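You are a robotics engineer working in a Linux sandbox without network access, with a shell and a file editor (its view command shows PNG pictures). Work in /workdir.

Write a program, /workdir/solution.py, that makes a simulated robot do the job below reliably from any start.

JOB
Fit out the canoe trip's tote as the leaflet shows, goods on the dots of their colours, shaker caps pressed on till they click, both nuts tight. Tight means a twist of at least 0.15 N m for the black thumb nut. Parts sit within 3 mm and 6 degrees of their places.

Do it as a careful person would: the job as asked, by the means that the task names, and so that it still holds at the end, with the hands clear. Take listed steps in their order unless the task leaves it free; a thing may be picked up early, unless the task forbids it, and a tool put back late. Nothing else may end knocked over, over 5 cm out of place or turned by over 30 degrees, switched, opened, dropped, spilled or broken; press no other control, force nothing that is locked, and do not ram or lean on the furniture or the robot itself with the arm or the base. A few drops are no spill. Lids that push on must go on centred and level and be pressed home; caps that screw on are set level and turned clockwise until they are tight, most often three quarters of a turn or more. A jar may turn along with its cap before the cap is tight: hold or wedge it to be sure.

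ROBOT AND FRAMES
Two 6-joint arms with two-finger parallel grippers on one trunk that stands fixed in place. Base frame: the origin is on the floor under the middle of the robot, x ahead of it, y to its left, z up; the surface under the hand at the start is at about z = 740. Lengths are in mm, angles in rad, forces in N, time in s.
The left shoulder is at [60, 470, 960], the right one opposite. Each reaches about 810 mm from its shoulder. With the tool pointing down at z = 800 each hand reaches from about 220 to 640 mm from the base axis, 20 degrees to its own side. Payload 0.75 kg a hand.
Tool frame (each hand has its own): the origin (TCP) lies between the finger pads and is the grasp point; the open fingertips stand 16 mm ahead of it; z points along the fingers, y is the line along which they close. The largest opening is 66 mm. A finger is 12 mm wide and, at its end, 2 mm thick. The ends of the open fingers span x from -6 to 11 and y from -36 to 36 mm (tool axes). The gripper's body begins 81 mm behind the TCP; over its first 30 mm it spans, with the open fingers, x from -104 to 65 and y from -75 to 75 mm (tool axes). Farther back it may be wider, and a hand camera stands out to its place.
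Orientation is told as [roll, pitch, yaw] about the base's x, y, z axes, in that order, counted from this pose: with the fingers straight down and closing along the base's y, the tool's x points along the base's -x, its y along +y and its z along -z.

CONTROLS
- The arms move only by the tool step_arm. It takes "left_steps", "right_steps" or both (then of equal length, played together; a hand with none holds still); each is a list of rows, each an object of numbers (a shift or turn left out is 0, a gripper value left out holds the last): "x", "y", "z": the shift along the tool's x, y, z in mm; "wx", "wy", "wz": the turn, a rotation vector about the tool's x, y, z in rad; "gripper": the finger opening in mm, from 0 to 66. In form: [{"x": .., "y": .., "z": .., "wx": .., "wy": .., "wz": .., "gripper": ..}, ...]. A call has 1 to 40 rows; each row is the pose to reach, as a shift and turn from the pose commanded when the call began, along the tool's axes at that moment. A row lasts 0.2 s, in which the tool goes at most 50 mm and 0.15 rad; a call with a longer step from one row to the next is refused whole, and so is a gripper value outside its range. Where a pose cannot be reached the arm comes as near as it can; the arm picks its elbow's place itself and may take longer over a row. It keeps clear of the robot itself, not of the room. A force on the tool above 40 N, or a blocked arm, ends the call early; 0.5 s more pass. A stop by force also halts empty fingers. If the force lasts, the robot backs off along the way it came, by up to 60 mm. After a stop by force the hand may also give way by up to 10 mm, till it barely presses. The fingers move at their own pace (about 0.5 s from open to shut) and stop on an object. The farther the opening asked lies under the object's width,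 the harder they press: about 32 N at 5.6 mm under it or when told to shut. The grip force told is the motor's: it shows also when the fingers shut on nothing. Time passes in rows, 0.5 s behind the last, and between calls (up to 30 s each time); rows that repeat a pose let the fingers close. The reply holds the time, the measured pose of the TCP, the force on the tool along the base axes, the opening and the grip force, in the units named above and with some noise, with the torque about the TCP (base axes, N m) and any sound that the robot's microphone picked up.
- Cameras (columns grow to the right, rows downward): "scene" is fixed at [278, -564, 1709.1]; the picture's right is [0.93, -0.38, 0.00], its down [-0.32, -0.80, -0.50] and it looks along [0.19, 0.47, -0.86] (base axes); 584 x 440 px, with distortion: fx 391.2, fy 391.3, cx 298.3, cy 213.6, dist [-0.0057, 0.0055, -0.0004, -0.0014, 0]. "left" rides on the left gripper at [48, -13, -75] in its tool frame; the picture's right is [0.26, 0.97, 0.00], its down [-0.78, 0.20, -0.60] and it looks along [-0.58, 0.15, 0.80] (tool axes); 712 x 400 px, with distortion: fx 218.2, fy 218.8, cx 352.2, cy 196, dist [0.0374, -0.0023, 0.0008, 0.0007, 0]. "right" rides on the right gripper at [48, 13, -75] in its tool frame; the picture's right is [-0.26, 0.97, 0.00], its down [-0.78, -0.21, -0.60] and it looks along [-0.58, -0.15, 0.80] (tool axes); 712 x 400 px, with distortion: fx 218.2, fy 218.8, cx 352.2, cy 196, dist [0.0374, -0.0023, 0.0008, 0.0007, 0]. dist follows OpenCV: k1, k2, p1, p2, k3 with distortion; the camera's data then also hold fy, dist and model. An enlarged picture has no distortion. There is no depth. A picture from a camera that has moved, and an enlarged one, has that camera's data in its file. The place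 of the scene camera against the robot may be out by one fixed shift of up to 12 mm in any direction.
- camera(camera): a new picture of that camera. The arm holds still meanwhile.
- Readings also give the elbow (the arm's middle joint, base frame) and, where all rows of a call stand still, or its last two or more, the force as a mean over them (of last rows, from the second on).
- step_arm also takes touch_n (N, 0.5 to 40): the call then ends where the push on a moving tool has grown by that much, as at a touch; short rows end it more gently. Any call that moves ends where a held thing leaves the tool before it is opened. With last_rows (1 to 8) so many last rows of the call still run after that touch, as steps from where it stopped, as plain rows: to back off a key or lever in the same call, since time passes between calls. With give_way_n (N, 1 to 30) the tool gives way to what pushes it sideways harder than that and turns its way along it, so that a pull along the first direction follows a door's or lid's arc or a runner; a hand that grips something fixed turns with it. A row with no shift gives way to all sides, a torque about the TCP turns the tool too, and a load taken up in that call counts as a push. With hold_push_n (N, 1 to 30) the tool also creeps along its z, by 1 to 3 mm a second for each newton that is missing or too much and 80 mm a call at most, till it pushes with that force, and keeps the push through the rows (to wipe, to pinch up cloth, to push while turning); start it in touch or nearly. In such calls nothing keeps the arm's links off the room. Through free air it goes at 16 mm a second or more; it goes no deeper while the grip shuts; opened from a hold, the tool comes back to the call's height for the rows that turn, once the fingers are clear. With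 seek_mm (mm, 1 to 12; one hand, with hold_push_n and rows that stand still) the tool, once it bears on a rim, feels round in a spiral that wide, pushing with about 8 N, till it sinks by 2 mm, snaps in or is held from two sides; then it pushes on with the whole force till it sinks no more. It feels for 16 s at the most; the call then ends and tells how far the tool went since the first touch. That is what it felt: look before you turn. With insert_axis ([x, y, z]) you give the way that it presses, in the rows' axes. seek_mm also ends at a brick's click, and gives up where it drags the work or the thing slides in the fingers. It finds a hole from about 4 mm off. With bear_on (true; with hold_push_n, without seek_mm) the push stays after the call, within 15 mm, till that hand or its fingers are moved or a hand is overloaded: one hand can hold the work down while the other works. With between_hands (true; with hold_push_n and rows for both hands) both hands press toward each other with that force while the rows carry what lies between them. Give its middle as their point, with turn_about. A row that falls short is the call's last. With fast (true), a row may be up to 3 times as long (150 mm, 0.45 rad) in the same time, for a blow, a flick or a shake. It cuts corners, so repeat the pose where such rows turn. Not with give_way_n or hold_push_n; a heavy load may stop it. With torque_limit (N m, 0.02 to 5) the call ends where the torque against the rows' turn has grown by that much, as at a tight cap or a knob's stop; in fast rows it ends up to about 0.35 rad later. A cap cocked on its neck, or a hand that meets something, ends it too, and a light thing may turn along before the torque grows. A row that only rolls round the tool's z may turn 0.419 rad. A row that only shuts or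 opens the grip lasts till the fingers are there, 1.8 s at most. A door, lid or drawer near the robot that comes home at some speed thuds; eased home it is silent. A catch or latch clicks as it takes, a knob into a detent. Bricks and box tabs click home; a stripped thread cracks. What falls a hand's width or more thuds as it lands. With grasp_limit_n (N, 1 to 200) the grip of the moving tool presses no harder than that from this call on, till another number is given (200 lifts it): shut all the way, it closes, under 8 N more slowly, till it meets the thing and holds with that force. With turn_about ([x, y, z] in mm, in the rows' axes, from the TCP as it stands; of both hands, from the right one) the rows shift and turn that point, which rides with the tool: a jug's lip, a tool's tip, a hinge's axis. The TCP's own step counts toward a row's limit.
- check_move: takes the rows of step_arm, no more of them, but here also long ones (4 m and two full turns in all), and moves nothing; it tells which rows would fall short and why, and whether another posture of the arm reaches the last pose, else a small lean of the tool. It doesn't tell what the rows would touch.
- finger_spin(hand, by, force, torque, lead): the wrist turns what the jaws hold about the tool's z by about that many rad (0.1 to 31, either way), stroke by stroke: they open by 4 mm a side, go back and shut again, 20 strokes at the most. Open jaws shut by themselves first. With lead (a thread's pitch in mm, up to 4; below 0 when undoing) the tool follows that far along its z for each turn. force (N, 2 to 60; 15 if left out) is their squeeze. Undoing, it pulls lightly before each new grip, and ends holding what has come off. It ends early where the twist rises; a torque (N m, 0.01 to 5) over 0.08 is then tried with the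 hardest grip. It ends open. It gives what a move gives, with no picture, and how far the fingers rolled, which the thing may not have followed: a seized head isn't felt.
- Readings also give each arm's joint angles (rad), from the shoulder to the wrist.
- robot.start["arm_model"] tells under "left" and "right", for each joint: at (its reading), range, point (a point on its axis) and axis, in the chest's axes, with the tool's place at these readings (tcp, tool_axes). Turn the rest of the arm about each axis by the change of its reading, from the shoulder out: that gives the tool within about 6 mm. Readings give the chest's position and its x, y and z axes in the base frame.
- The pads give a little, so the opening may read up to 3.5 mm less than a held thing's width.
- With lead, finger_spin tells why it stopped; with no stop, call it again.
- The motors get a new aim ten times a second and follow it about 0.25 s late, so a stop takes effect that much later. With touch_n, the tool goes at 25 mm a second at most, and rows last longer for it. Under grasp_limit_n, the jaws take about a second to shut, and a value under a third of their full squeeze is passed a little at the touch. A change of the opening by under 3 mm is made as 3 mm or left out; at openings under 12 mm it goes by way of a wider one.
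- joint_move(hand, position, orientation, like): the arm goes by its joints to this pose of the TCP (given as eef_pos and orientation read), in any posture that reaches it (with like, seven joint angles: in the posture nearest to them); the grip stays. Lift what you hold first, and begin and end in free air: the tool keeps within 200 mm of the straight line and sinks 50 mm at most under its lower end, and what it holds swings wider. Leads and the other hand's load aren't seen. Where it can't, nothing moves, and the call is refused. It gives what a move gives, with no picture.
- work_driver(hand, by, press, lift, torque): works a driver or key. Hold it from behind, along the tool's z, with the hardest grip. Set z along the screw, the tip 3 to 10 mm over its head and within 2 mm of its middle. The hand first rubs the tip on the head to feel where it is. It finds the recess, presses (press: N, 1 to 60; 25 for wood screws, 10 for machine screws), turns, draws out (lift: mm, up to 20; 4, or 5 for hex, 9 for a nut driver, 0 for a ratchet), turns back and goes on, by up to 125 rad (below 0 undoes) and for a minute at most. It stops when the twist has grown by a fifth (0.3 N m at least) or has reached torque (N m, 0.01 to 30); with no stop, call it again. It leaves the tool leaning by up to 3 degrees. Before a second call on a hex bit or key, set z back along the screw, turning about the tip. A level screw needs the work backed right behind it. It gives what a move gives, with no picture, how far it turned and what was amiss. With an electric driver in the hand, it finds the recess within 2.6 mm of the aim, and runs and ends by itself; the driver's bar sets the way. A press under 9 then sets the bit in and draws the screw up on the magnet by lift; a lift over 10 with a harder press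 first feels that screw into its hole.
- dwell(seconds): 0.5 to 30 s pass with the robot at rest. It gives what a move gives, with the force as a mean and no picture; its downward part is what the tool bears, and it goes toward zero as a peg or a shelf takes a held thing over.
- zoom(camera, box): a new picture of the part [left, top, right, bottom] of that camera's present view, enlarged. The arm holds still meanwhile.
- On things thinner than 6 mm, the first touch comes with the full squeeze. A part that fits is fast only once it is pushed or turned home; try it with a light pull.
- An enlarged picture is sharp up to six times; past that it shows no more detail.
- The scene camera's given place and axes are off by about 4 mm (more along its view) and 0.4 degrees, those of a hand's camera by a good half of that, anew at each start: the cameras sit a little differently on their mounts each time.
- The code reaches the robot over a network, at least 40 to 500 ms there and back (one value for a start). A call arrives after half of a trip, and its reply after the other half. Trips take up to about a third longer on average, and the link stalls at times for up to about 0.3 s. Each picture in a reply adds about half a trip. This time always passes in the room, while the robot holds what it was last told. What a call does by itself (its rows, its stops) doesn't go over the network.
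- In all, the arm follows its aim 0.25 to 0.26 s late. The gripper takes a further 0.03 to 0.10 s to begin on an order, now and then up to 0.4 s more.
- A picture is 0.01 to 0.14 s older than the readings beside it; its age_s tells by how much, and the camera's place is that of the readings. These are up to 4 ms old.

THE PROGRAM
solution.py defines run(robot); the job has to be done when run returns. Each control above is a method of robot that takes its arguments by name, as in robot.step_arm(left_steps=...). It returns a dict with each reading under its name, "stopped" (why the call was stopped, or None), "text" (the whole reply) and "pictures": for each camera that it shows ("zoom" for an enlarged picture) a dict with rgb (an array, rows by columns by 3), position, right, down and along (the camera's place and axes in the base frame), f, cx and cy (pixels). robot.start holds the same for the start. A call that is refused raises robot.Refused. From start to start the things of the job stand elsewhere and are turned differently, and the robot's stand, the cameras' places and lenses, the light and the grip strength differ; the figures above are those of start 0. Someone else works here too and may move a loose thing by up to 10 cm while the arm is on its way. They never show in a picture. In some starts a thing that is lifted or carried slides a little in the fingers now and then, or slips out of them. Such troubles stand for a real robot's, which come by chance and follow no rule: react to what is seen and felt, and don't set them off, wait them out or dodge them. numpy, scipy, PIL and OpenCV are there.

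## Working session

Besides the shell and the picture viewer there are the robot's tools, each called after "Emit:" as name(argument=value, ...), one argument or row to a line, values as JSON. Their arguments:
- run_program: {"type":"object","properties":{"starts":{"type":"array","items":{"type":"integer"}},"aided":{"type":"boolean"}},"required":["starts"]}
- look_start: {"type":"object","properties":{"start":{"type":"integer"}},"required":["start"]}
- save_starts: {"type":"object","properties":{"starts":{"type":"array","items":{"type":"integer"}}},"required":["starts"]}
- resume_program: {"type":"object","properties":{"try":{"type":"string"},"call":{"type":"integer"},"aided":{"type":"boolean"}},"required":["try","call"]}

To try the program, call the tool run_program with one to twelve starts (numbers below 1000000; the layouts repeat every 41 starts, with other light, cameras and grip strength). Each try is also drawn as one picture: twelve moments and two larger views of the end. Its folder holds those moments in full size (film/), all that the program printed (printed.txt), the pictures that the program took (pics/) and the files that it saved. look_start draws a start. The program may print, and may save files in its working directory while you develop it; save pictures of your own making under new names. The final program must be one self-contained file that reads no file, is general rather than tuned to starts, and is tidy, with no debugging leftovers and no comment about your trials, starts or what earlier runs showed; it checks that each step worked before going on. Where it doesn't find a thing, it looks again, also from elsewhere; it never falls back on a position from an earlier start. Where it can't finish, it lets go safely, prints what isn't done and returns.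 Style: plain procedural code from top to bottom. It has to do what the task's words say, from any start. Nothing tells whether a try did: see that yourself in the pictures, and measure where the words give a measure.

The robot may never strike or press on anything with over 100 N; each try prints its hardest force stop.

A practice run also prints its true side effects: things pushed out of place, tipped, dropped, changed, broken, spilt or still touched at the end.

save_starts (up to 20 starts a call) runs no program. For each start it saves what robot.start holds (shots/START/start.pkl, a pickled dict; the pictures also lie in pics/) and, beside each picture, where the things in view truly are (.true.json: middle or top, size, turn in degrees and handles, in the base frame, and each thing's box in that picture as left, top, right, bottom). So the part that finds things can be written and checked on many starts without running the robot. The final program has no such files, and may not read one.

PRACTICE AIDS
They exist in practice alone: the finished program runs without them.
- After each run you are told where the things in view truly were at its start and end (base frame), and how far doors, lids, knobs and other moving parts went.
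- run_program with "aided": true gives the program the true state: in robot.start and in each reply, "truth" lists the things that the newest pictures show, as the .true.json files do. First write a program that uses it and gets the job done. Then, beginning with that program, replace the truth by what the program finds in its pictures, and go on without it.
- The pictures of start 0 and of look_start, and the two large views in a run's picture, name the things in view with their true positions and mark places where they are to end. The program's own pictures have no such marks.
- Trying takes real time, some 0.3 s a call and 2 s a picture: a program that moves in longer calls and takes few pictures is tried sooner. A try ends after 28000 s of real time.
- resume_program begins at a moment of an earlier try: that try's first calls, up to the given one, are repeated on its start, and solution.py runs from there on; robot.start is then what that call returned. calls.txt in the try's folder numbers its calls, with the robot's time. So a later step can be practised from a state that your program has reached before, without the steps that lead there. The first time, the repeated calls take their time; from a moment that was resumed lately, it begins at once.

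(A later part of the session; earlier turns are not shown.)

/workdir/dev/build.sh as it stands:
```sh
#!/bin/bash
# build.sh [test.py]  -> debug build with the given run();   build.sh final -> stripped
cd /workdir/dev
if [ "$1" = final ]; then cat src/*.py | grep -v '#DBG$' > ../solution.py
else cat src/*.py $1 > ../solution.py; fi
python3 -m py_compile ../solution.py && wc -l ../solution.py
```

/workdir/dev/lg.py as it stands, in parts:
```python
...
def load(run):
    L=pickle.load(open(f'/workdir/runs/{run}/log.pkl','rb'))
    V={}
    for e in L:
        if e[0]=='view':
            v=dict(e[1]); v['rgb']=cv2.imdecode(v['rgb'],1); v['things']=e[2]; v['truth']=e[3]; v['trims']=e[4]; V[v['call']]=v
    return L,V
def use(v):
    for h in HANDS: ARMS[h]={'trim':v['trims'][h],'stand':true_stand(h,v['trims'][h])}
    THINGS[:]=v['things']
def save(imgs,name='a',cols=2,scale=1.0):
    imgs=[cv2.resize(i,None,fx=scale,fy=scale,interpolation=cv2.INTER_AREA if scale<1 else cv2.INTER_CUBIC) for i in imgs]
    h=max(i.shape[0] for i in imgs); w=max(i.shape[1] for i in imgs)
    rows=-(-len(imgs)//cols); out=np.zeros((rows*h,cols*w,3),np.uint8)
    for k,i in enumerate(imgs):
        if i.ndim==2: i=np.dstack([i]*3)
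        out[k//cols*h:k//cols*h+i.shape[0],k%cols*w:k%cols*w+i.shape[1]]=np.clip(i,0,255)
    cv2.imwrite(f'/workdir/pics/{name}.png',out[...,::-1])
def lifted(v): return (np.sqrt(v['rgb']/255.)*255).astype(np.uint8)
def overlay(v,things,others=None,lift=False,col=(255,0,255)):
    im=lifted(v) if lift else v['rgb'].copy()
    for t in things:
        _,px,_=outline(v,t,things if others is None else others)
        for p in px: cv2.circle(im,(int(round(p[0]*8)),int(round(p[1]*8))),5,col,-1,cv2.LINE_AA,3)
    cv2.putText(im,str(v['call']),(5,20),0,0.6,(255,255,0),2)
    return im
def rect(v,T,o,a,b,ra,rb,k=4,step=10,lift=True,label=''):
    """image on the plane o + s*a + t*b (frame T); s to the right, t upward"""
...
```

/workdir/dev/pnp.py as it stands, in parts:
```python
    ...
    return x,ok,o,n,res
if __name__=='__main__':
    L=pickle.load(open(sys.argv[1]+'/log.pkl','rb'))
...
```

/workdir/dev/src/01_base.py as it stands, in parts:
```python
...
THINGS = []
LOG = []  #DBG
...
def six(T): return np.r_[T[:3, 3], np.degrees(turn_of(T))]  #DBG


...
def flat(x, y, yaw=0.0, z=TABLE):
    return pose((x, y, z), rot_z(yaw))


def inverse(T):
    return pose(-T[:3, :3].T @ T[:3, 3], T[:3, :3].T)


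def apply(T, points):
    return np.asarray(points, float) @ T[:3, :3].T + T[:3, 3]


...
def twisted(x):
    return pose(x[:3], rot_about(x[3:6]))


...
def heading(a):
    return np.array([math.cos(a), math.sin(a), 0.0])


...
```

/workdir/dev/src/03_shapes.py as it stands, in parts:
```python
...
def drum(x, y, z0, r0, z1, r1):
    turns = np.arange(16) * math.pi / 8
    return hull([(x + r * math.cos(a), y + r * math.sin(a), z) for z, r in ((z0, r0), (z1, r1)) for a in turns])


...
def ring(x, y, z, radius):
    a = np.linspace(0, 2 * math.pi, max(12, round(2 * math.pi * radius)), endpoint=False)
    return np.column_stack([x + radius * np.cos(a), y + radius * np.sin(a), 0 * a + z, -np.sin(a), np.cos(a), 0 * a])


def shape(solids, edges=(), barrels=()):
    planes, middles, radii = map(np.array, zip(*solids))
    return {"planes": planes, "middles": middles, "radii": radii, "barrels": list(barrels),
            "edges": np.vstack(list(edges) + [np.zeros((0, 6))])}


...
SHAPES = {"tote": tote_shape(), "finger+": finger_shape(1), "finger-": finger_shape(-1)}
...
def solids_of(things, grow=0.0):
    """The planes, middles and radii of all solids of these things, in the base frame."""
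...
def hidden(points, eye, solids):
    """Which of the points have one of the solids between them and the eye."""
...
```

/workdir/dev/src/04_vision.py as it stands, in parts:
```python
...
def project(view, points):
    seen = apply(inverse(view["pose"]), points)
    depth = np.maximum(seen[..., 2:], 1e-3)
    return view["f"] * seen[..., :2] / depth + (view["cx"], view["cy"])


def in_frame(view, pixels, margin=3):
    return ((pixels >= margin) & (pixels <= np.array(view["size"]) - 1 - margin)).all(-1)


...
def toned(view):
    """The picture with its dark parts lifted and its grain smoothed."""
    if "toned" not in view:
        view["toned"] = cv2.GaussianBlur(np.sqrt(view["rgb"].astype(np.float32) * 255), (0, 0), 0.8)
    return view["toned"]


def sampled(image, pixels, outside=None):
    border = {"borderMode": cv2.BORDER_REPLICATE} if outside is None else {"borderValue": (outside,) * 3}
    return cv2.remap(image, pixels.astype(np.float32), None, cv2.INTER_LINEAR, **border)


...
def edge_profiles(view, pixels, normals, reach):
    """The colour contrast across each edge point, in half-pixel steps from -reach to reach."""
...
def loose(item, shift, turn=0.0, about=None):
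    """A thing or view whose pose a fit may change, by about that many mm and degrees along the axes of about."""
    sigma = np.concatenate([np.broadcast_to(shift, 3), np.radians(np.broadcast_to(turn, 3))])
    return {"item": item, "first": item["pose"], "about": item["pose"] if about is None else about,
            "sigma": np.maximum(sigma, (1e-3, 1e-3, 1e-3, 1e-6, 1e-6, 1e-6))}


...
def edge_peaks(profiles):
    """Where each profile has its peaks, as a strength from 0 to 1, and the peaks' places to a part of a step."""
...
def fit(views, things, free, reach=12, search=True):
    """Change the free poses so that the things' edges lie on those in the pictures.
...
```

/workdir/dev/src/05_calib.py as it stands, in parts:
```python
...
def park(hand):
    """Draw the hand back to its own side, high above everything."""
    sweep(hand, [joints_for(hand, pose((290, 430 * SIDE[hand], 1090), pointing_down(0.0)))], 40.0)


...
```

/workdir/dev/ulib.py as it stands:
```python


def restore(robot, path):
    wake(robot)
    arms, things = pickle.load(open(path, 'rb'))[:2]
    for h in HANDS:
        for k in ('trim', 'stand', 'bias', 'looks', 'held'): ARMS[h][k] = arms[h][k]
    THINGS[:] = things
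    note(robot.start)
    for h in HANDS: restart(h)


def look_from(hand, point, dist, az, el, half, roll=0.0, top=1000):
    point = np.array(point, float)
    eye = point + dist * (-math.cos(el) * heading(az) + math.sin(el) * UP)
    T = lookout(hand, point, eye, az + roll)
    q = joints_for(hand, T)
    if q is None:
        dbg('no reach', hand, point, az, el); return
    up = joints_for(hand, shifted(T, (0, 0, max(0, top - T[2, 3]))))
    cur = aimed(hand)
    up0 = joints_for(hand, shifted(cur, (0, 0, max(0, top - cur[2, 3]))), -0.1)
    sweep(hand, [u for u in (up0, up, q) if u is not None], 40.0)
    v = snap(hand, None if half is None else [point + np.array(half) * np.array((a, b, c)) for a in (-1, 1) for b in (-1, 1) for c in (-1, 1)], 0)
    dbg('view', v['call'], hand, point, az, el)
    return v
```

View /workdir/pics/a.png

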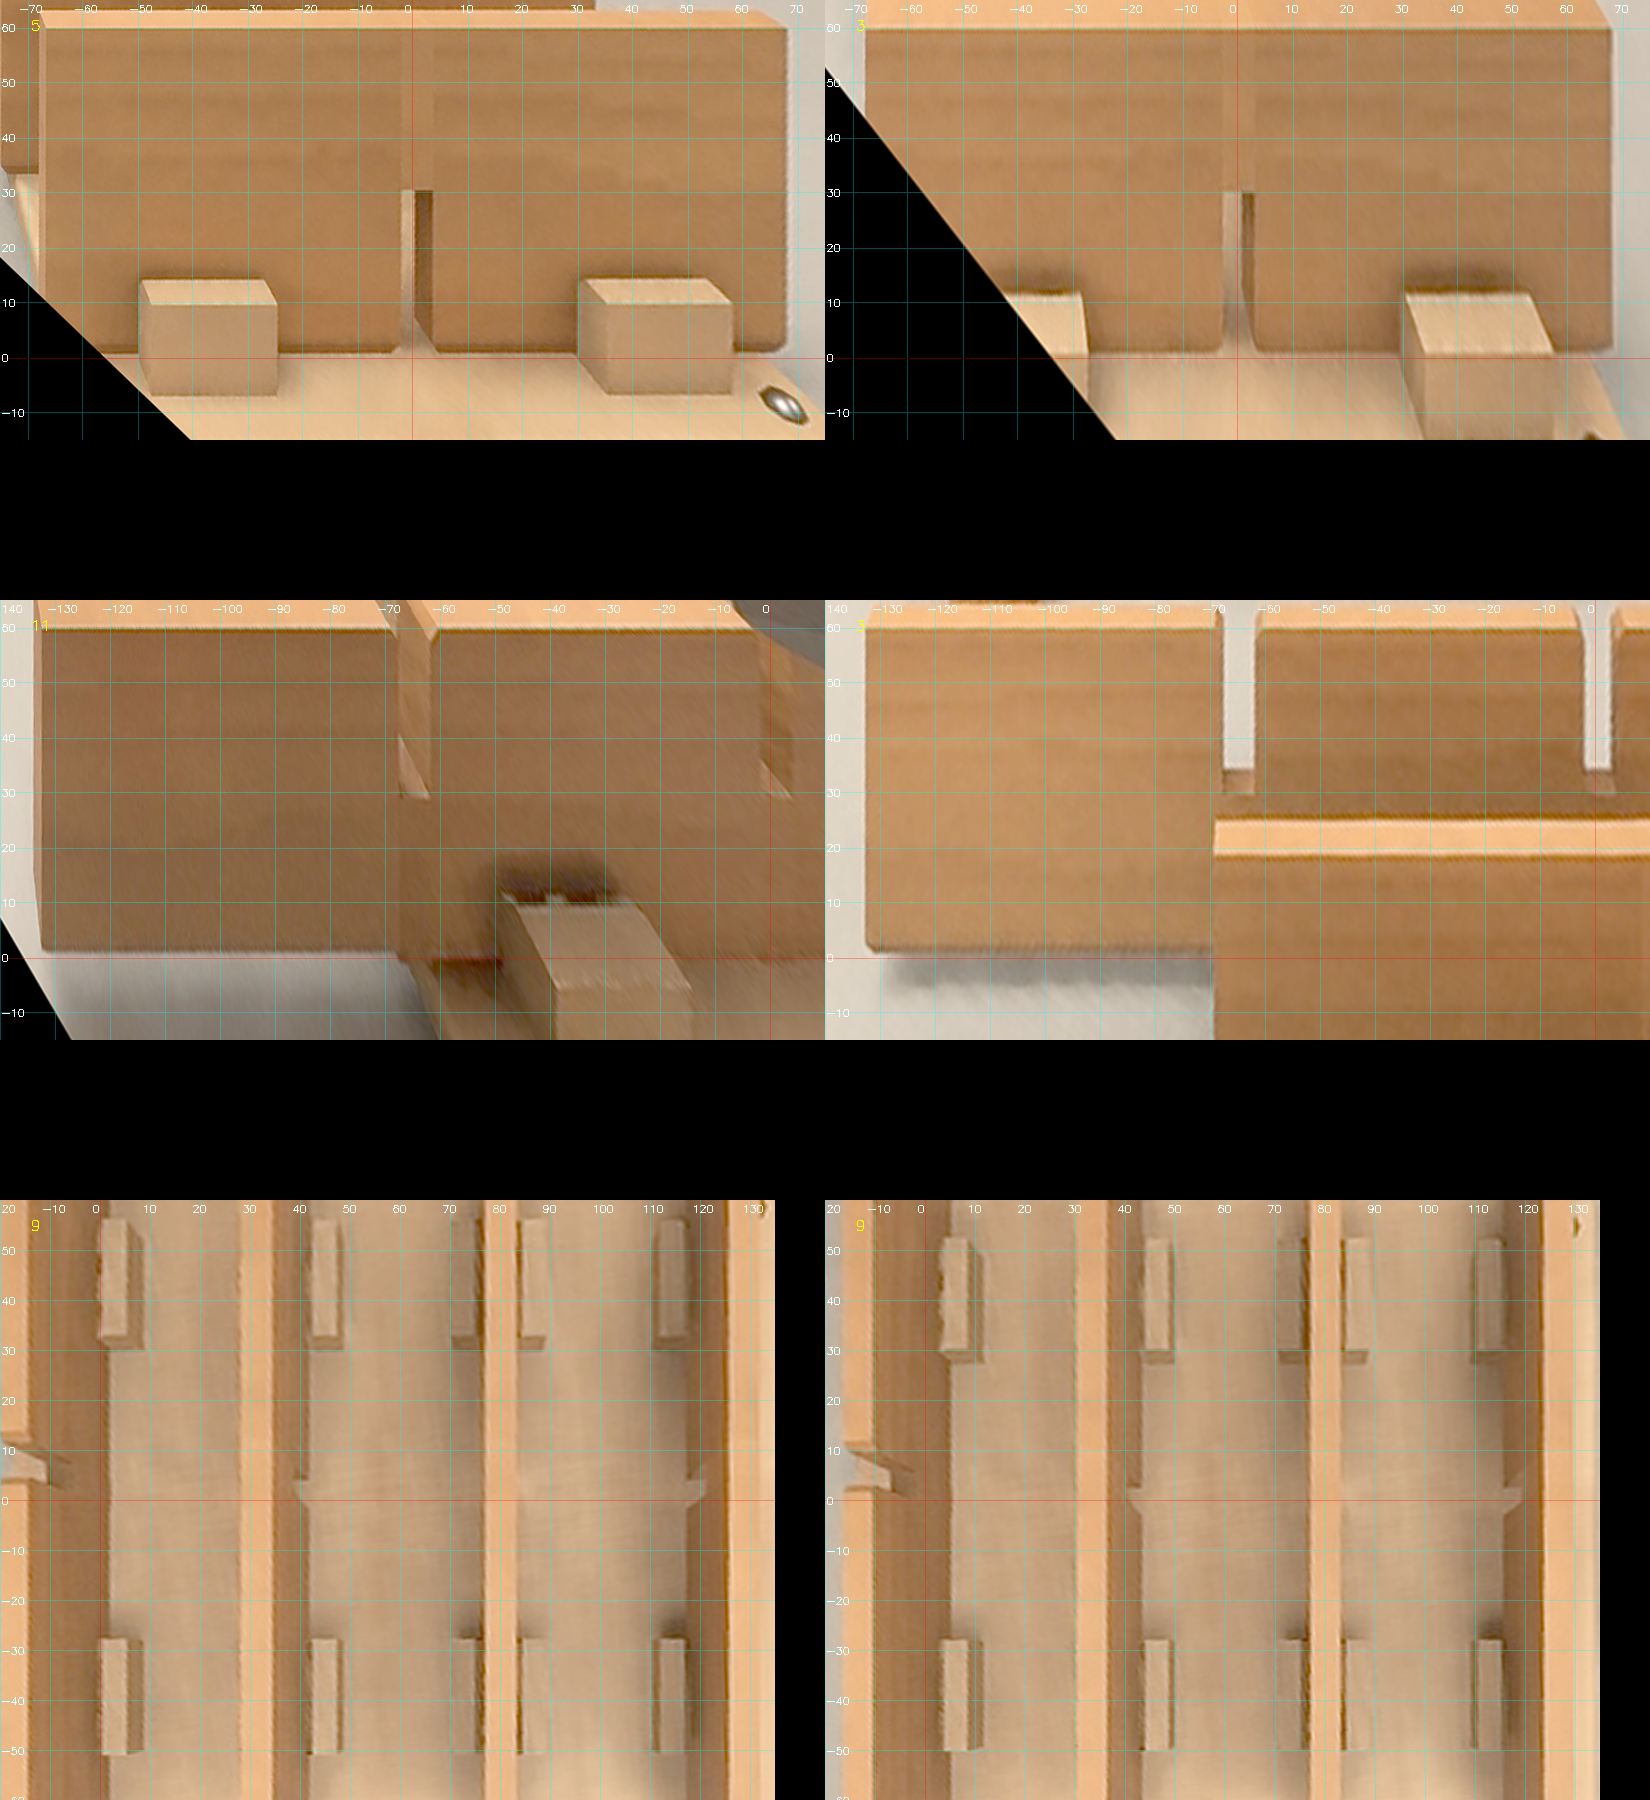

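```bash
cd /workdir/dev; cat > meas1.py <<'EOF'
from lg import *
L,V=load('011_start0'); L2,V2=load('012_start0')
use(V[90])
def lathe(prof):
    so=[drum(0,0,z0,r0,z1,r1) for (z0,r0),(z1,r1) in zip(prof,prof[1:]) if z1>z0]
    ba=[(0,0,z0,r0,z1,r1) for (z0,r0),(z1,r1) in zip(prof,prof[1:]) if z1>z0+3]
    return shape(so,[ring(0,0,z,r) for z,r in prof],ba)
SHAPES['shaker']=lathe([(0,23.5),(70,23.5),(72,18),(84,18)])
SHAPES['flask']=lathe([(0,24),(88,24),(100,12),(100,13),(114,13)])
SHAPES['tin']=lathe([(0,23.3),(95,23.3)])
SHAPES['cap']=lathe([(0,23.8),(14,23.8)])
SHAPES['nut']=lathe([(0,12),(10,12)])
SHAPES['end']=lathe([(0,13),(16,13)])
def scan(vs,t,rs,zs):
    out=np.zeros((len(zs),len(rs)))
    a=np.linspace(0,2*np.pi,120,endpoint=False)
    for v in vs:
        g=toned(v); gx=cv2.Sobel(g,-1,1,0); gy=cv2.Sobel(g,-1,0,1)
        for i,z in enumerate(zs):
            P=np.dstack([rs[:,None]*np.cos(a),rs[:,None]*np.sin(a),z+0*rs[:,None]*a])
            px=project(v,apply(t['pose'],P)); d=np.roll(px,-1,1)-np.roll(px,1,1); d/=np.linalg.norm(d,axis=2,keepdims=True)
            c=np.linalg.norm(sampled(gx,px)*d[...,1:]-sampled(gy,px)*d[...,:1],axis=2)
            out[i]+=np.sqrt(c).mean(1)
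    return out
ims=[]
for kind,xy,vs,rr,zz in (('shaker',(437,-280),[V[90],V[92]],(12,28),(60,90)),('shaker',(553,-266),[V[96],V[98],V[90]],(12,28),(60,90)),('flask',(435,-379),[V[90],V[92],V[94]],(8,28),(78,120)),('flask',(316,-466),[V[94]],(8,28),(78,120)),
     ('tin',(589,-377),[V[96],V[98]],(16,28),(70,100)),('cap',(344,-236),[V[100],V[94]],(16,28),(-4,20)),('end',(339,127),[V2[19],V2[21]],(1,18),(-4,22)),('nut',(535,132),[V2[13],V2[7],V2[3]],(1,18),(-4,22))):
    if kind=='nut':
        v=V2[13]; ray=np.array([(417-v['cx'])/v['f'],(203-v['cy'])/v['f'],1])@v['pose'][:3,:3].T; p=v['pose'][:3,3]+ray*(750-v['pose'][2,3])/ray[2]; xy=p[:2]
    t={'kind':kind,'pose':flat(*xy)}; THINGS[:]=[]
    r=fit(vs,[t],[loose(t,(4,4,0))],reach=30); r=fit(vs,[t],[loose(t,(1,1,0))]+[loose(v,0.4,0.05) for v in vs],reach=8)
    rs=np.arange(*rr,0.1); zs=np.arange(*zz,0.1)
    m=scan(vs,t,rs,zs)
    pk=(m==cv2.dilate(m,np.ones((15,9))))&(m>np.percentile(m,85))
    print(kind,t['pose'][:2,3].round(1),r,sorted([(round(m[i,j],1),'z',round(zs[i],1),'r',round(rs[j],1)) for i,j in zip(*np.nonzero(pk))],reverse=True)[:7])
    ims+= [overlay(v,[t],lift=True) for v in vs[:1]]
save(ims,'a',2)
EOF
python3 meas1.py | sed 's/np.float[0-9]*//g'
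```

```text
shaker [ 433.7 -281.2] [((0.5698306), 537)] [((26.8), 'z', (84.0), 'r', (18.0)), ((23.7), 'z', (74.0), 'r', (23.9)), ((18.9), 'z', (78.2), 'r', (23.0)), ((18.0), 'z', (82.7), 'r', (19.5)), ((16.8), 'z', (80.6), 'r', (22.2)), ((16.7), 'z', (75.4), 'r', (19.6)), ((16.5), 'z', (86.0), 'r', (20.3))]
shaker [ 549.4 -267.1] [((0.5374405), 499)] [((22.6), 'z', (84.0), 'r', (17.9)), ((21.7), 'z', (73.8), 'r', (23.8)), ((21.1), 'z', (65.2), 'r', (24.0)), ((19.0), 'z', (72.5), 'r', (22.2)), ((18.8), 'z', (75.2), 'r', (23.0)), ((18.4), 'z', (75.0), 'r', (19.5)), ((18.1), 'z', (60.1), 'r', (24.2))]
flask [ 429.5 -379.5] [((0.4730765), 506)] [((24.6), 'z', (114.1), 'r', (13.1)), ((21.3), 'z', (99.9), 'r', (13.7)), ((19.2), 'z', (88.2), 'r', (24.3)), ((16.8), 'z', (78.1), 'r', (24.2)), ((15.9), 'z', (80.9), 'r', (24.7)), ((15.6), 'z', (111.5), 'r', (16.9)), ((14.3), 'z', (108.1), 'r', (14.3))]
flask [ 310.7 -465.6] [((0.61423606), 213)] [((14.3), 'z', (114.0), 'r', (13.3)), ((13.3), 'z', (108.4), 'r', (14.7)), ((12.0), 'z', (87.2), 'r', (24.4))]
tin [ 585.  -378.9] [((0.60589623), 341)] [((25.6), 'z', (96.3), 'r', (21.9)), ((20.1), 'z', (94.8), 'r', (23.4)), ((16.9), 'z', (86.0), 'r', (24.3)), ((16.5), 'z', (84.3), 'r', (24.2)), ((12.8), 'z', (80.0), 'r', (23.9)), ((12.4), 'z', (82.4), 'r', (22.2)), ((11.3), 'z', (71.1), 'r', (23.1))]
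cap [ 341.5 -236. ] [((0.67758167), 226)] [((13.5), 'z', (17.6), 'r', (22.7)), ((12.7), 'z', (15.7), 'r', (22.6)), ((12.5), 'z', (14.1), 'r', (23.7))]
end [338.7 126.8] [((0.65441287), 239)] [((42.1), 'z', (16.4), 'r', (3.7)), ((20.5), 'z', (16.0), 'r', (13.0)), ((19.3), 'z', (-2.7), 'r', (1.0)), ((19.0), 'z', (8.7), 'r', (2.7)), ((18.9), 'z', (-1.0), 'r', (1.0)), ((18.5), 'z', (13.9), 'r', (1.9)), ((15.0), 'z', (19.8), 'r', (1.0))]
nut [564.3 132.8] [((0.47856498), 112)] [((45.1), 'z', (9.9), 'r', (1.0)), ((43.4), 'z', (11.7), 'r', (2.0)), ((43.3), 'z', (14.0), 'r', (1.0)), ((32.3), 'z', (-0.5), 'r', (1.0)), ((29.5), 'z', (12.0), 'r', (13.6)), ((29.2), 'z', (2.0), 'r', (15.5)), ((27.9), 'z', (10.4), 'r', (15.3))]
```

View /workdir/pics/a.png

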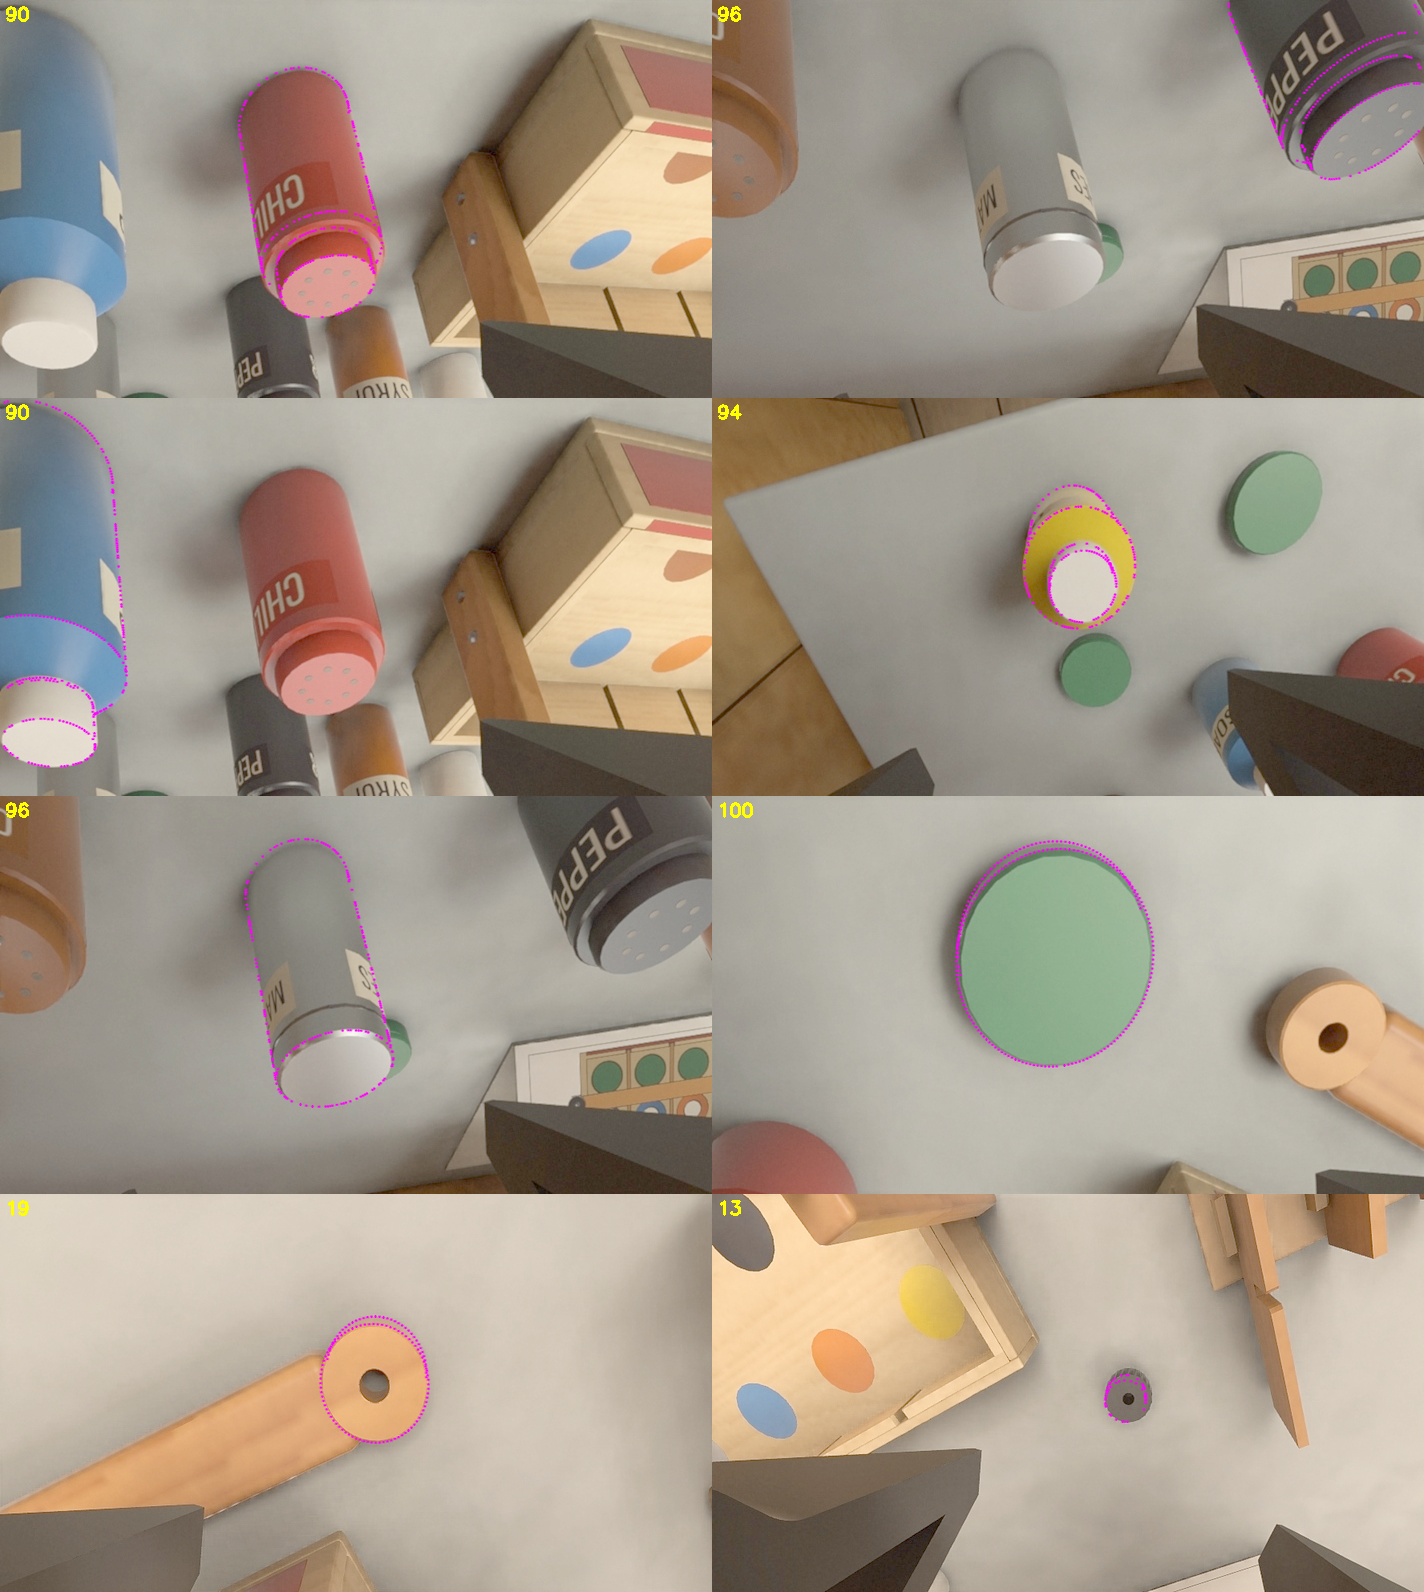

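```bash
cd /workdir/dev; cat > u3.py <<'EOF'


def run(robot):
    restore(robot, '/workdir/runs/011_start0/state.pkl')
    tote = THINGS[0]
    try:
        for az, el, d in ((-0.6, 1.45, 260), (-0.9, 0.95, 260), (-0.2, 1.0, 260)):
            look_from('left', (565, 133, 745), d, az, el, 18)
        stud = apply(tote['pose'], (-146.5, 0, 160))
        for az, el, d in ((-0.6, 1.3, 200), (-0.9, 0.4, 200), (-0.2, 0.6, 200)):
            look_from('left', stud, d, az, el, 22)
        for az, el, d in ((-1.2, 0.6, 230), (-0.5, 0.7, 230), (-0.8, 1.5, 200)):
            look_from('left', (338, 105, 748), d, az, el, 30)
        park('left')
        for az, el, d in ((0.7, 1.5, 220), (1.2, 0.7, 260), (0.5, 0.8, 260)):
            look_from('right', (341.5, -236, 747), d, az, el, 26)
        park('right')
    finally:
        pickle.dump(LOG, open('log.pkl', 'wb'))
EOF
./build.sh "ulib.py u3.py"
```

```text
897 ../solution.py
```

Emit:
resume_program(
  try="011_start0",
  call=101,
)

```text
start 0: the program ran to its end; ended at 219 s after 24 calls; force stops 0; side effects: none; picture: runs/013_start0/film.png
truly, at the start (base frame, mm): plywood tote middle [449.0, -35.0, 828.0], turned -88.0 degrees; long divider middle [470.0, 220.0, 778.0], turned 0.0 degrees; short divider middle [470.0, 260.0, 778.0], turned 0.0 degrees; short divider middle [470.0, 300.0, 778.0], turned 0.0 degrees; short divider middle [470.0, 340.0, 778.0], turned 0.0 degrees; salt shaker middle [632.0, -78.0, 782.0], turned 179.0 degrees; pepper shaker middle [556.0, -261.0, 782.0], turned -3.0 degrees; cinnamon shaker middle [535.0, -472.0, 782.0], turned 107.0 degrees; chili shaker middle [440.0, -276.0, 782.0], turned 156.0 degrees; oil flask middle [320.0, -463.0, 797.0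], turned 138.0 degrees; syrup flask middle [579.0, -185.0, 797.0], turned 107.0 degrees; soap flask middle [438.0, -375.0, 797.0], turned -18.0 degrees; match tin middle [593.0, -372.0, 787.0], turned -175.0 degrees; carrying bar middle [336.0, -17.0, 748.0], turned -92.0 degrees; shaker cap middle [347.0, -233.0, 747.0], turned 5.0 degrees; shaker cap middle [329.0, -352.0, 747.0], turned -74.0 degrees
truly, at the end (base frame, mm): plywood tote middle [449.0, -35.0, 828.0], turned -88.0 degrees; long divider middle [470.0, 220.0, 778.0], turned 0.0 degrees; short divider middle [470.0, 260.0, 778.0], turned 0.0 degrees; short divider middle [470.0, 300.0, 778.0], turned 0.0 degrees; short divider middle [470.0, 340.0, 778.0], turned 0.0 degrees; salt shaker middle [632.0, -78.0, 782.0], turned 179.0 degrees; pepper shaker middle [556.0, -261.0, 782.0], turned -3.0 degrees; cinnamon shaker middle [535.0, -472.0, 782.0], turned 107.0 degrees; chili shaker middle [440.0, -276.0, 782.0], turned 156.0 degrees; oil flask middle [320.0, -463.0, 797.0], turned 138.0 degrees; syrup flask middle [579.0, -185.0, 797.0], turned 107.0 degrees; soap flask middle [438.0, -375.0, 797.0], turned -18.0 degrees; match tin middle [593.0, -372.0, 787.0], turned -175.0 degrees; carrying bar middle [336.0, -17.0, 748.0], turned -92.0 degrees; shaker cap middle [347.0, -233.0, 747.0], turned 5.0 degrees; shaker cap middle [329.0, -352.0, 747.0], turned -74.0 degrees
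```

```bash
cd /workdir/dev; cat ../runs/013_start0/dbg.txt; python3 - <<'EOF'
from lg import *
L,V=load('013_start0')
save([overlay(v,[],lift=True) for v in V.values()],'a',3,0.75)
EOF
```

```text
[1 173s] no reach left [565.0, 133.0, 745.0] -0.6 1.45
[3 176s] view 3 left [565.0, 133.0, 745.0] -0.9 0.95
[5 180s] view 5 left [565.0, 133.0, 745.0] -0.2 1.0
[7 182s] view 7 left [443.28, 107.38, 900.0] -0.6 1.3
[9 186s] view 9 left [443.28, 107.38, 900.0] -0.9 0.4
[11 190s] view 11 left [443.28, 107.38, 900.0] -0.2 0.6
[13 194s] view 13 left [338.0, 105.0, 748.0] -1.2 0.6
[15 198s] view 15 left [338.0, 105.0, 748.0] -0.5 0.7
[17 202s] view 17 left [338.0, 105.0, 748.0] -0.8 1.5
[20 208s] view 20 right [341.5, -236.0, 747.0] 0.7 1.5
[22 213s] view 22 right [341.5, -236.0, 747.0] 1.2 0.7
[24 216s] view 24 right [341.5, -236.0, 747.0] 0.5 0.8
```

View /workdir/pics/a.png

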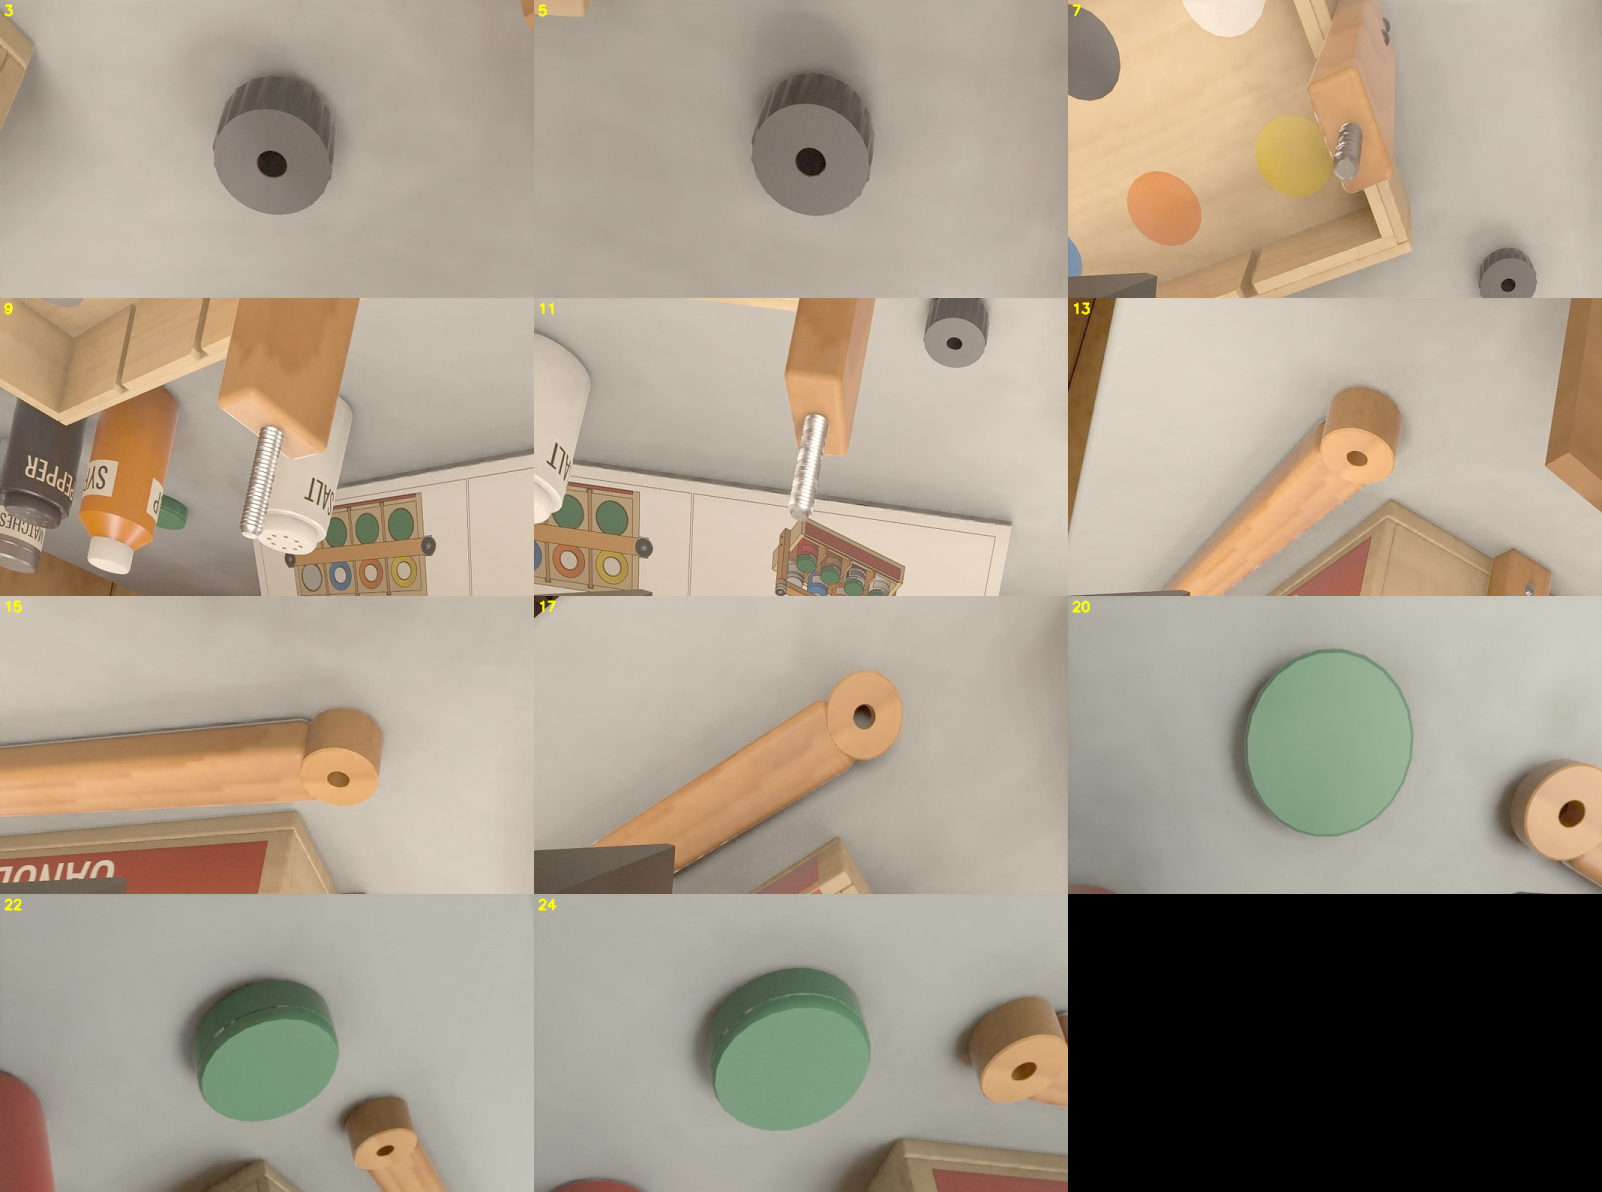

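```bash
cd /workdir/dev; cat > meas2.py <<'EOF'
from lg import *
L,V=load('013_start0'); L1,V1=load('011_start0'); L2,V2=load('012_start0')
use(V[3]); tote=THINGS[0]
A=np.linspace(0,2*np.pi,90,endpoint=False)
def rg(z,r,x=0,y=0): return np.c_[x+r*np.cos(A),y+r*np.sin(A),z+0*A,-np.sin(A),np.cos(A),0*A]
def ln(a,b,n=40):
    a,b=np.array(a,float),np.array(b,float); t=np.linspace(0,1,n)[:,None]
    return np.c_[a+t*(b-a),np.tile((b-a)/np.linalg.norm(b-a),(n,1))]
def sil(eye,z0,z1,r,x=0,y=0):
    d=np.hypot(eye[0]-x,eye[1]-y); 
    if d<r: return np.zeros((0,6))
    return np.vstack([ln((x,y,z0)+r*heading(np.arctan2(eye[1]-y,eye[0]-x)+s*np.arccos(r/d)),(x,y,z1)+r*heading(np.arctan2(eye[1]-y,eye[0]-x)+s*np.arccos(r/d)),20) for s in (-1,1)])
def pfit(name,vs,T0,p0,model,solids,pose_sig=(3,3,1e-3,1e-5,1e-5,1e-5)):
    keys=list(p0); x=np.r_[np.zeros(6+6*len(vs)),[p0[k] for k in keys]]
    sig=np.r_[pose_sig,np.tile([.3,.3,.3,5e-4,5e-4,5e-4],len(vs)),np.full(len(keys),3.)]; x0=x.copy()
    def pts(x,i):
        T=T0@twisted(x[:6]); v=dict(vs[i],pose=vs[i]['pose']@twisted(x[6+6*i:12+6*i])); p=dict(zip(keys,x[-len(keys):]))
        rows=model(p,apply(inverse(T),v['pose'][:3,3])); P=apply(T,rows[:,:3]); px=project(v,P); d=project(v,P+rows[:,3:]@T[:3,:3].T*.1)-px; d/=np.linalg.norm(d,axis=1,keepdims=True)
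        return P,px,np.c_[d[:,1],-d[:,0]],v,T,p
    for reach in (12,8,5,3,2):
        data=[]
        for i in range(len(vs)):
            P,px,n,v,T,p=pts(x,i); SHAPES['tmp']=shape(solids(p))
            ok=in_frame(v,px)&~hidden(P,v['pose'][:3,3],solids_of([{'kind':'tmp','pose':T}],-.35))&~hidden(P,v['pose'][:3,3],solids_of(v['hands'],2))
            st,pl=edge_peaks(edge_profiles(vs[i],px,n,reach+1)); m=st/(1+(pl/reach*1.5)**2)**2; b=m.argmax(1); r=np.arange(len(b))
            data.append((px+n*pl[r,b][:,None],n,np.sqrt(m[r,b])*ok))
        f=lambda x:np.concatenate([((pts(x,i)[1]-t)*n).sum(1)*w for i,(t,n,w) in enumerate(data)]+[(x-x0)/sig])
        x=least_squares(f,x,loss='cauchy',f_scale=1.0,max_nfev=8).x
    print(name,six(T0@twisted(x[:6])).round(1),{k:round(float(u),2) for k,u in zip(keys,x[-len(keys):])})
    ims=[]
    for i,(t,n,w) in enumerate(data):
        im=lifted(vs[i])
        for q in pts(x,i)[1][w>0]: cv2.circle(im,(int(round(q[0]*8)),int(round(q[1]*8))),5,(255,0,255),-1,cv2.LINE_AA,3)
        ims.append(im)
    return ims
ims=[]
if __name__=='__main__':
    ims+=pfit('nut',[V[3],V[5],V[11],V2[13],V2[7]],flat(565,133),dict(h=12,r=13.5,rb=14,hole=3.2),lambda p,e:np.vstack([rg(p['h'],p['r']),rg(0,p['rb']),rg(p['h'],p['hole'])]),lambda p:[drum(0,0,0,p['rb'],p['h'],p['r'])])[:2]
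    ims+=pfit('cap',[V[20],V[22],V[24],V1[100]],flat(341.5,-236),dict(h=14,r=23,rb=23.8,h1=10),lambda p,e:np.vstack([rg(p['h'],p['r']),rg(0,p['rb']),rg(p['h1'],p['rb']),sil(e,0,p['h1'],p['rb'])]),lambda p:[drum(0,0,0,p['rb'],p['h1'],p['rb']),drum(0,0,0,p['r'],p['h'],p['r'])])[:2]
    ims+=pfit('end',[V[13],V[15],V[17],V2[19],V2[21]],flat(338.7,126.8),dict(h=16,r=13,hole=3.7),lambda p,e:np.vstack([rg(p['h'],p['r']),rg(0,p['r']),rg(p['h'],p['hole']),sil(e,0,p['h'],p['r'])]),lambda p:[drum(0,0,0,p['r'],p['h'],p['r'])])[:1]
    ims+=pfit('shaker',[V1[90],V1[92]],flat(433.7,-281.2),dict(h=84,r=18,h1=74,rb=23.8,h2=75),lambda p,e:np.vstack([rg(p['h'],p['r']),rg(0,p['rb']),rg(p['h1'],p['rb']),rg(p['h2'],p['r']),sil(e,0,p['h1'],p['rb'])]),lambda p:[drum(0,0,0,p['rb'],p['h1'],p['rb']),drum(0,0,0,p['r'],p['h'],p['r'])])[:1]
    X,Y,Z=np.eye(3)
    B=flat(338.7,126.8,np.radians(-93.2))
    ims.append(rect(V[17],B,(0,0,13),X,Y,(-20,50),(-20,20),10,5))
    ims.append(rect(V[15],B,(0,-12,0),X,Z,(-20,50),(-10,30),10,5))
    ims.append(rect(V[9],tote['pose'],(-146.5,0,0),Y,Z,(-35,35),(143,183),10,5))
    ims.append(rect(V[11],tote['pose'],(-146.5,0,0),X,Z,(-35,35),(143,183),10,5))
    save(ims,'a',2)
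EOF
python3 meas2.py
```

```text
nut [562.7 134.5 740.   -0.    0.   -0. ] {'h': 11.91, 'r': 13.53, 'rb': 13.71, 'hole': 3.37}
cap [ 341.9 -235.4  740.    -0.    -0.    -0. ] {'h': 14.07, 'r': 22.87, 'rb': 23.81, 'h1': 9.86}
end [338.6 126.9 740.   -0.   -0.    0. ] {'h': 15.95, 'r': 12.9, 'hole': 3.66}
shaker [ 434.  -280.9  740.    -0.    -0.     0. ] {'h': 83.44, 'r': 18.05, 'h1': 73.33, 'rb': 23.94, 'h2': 73.11}
```

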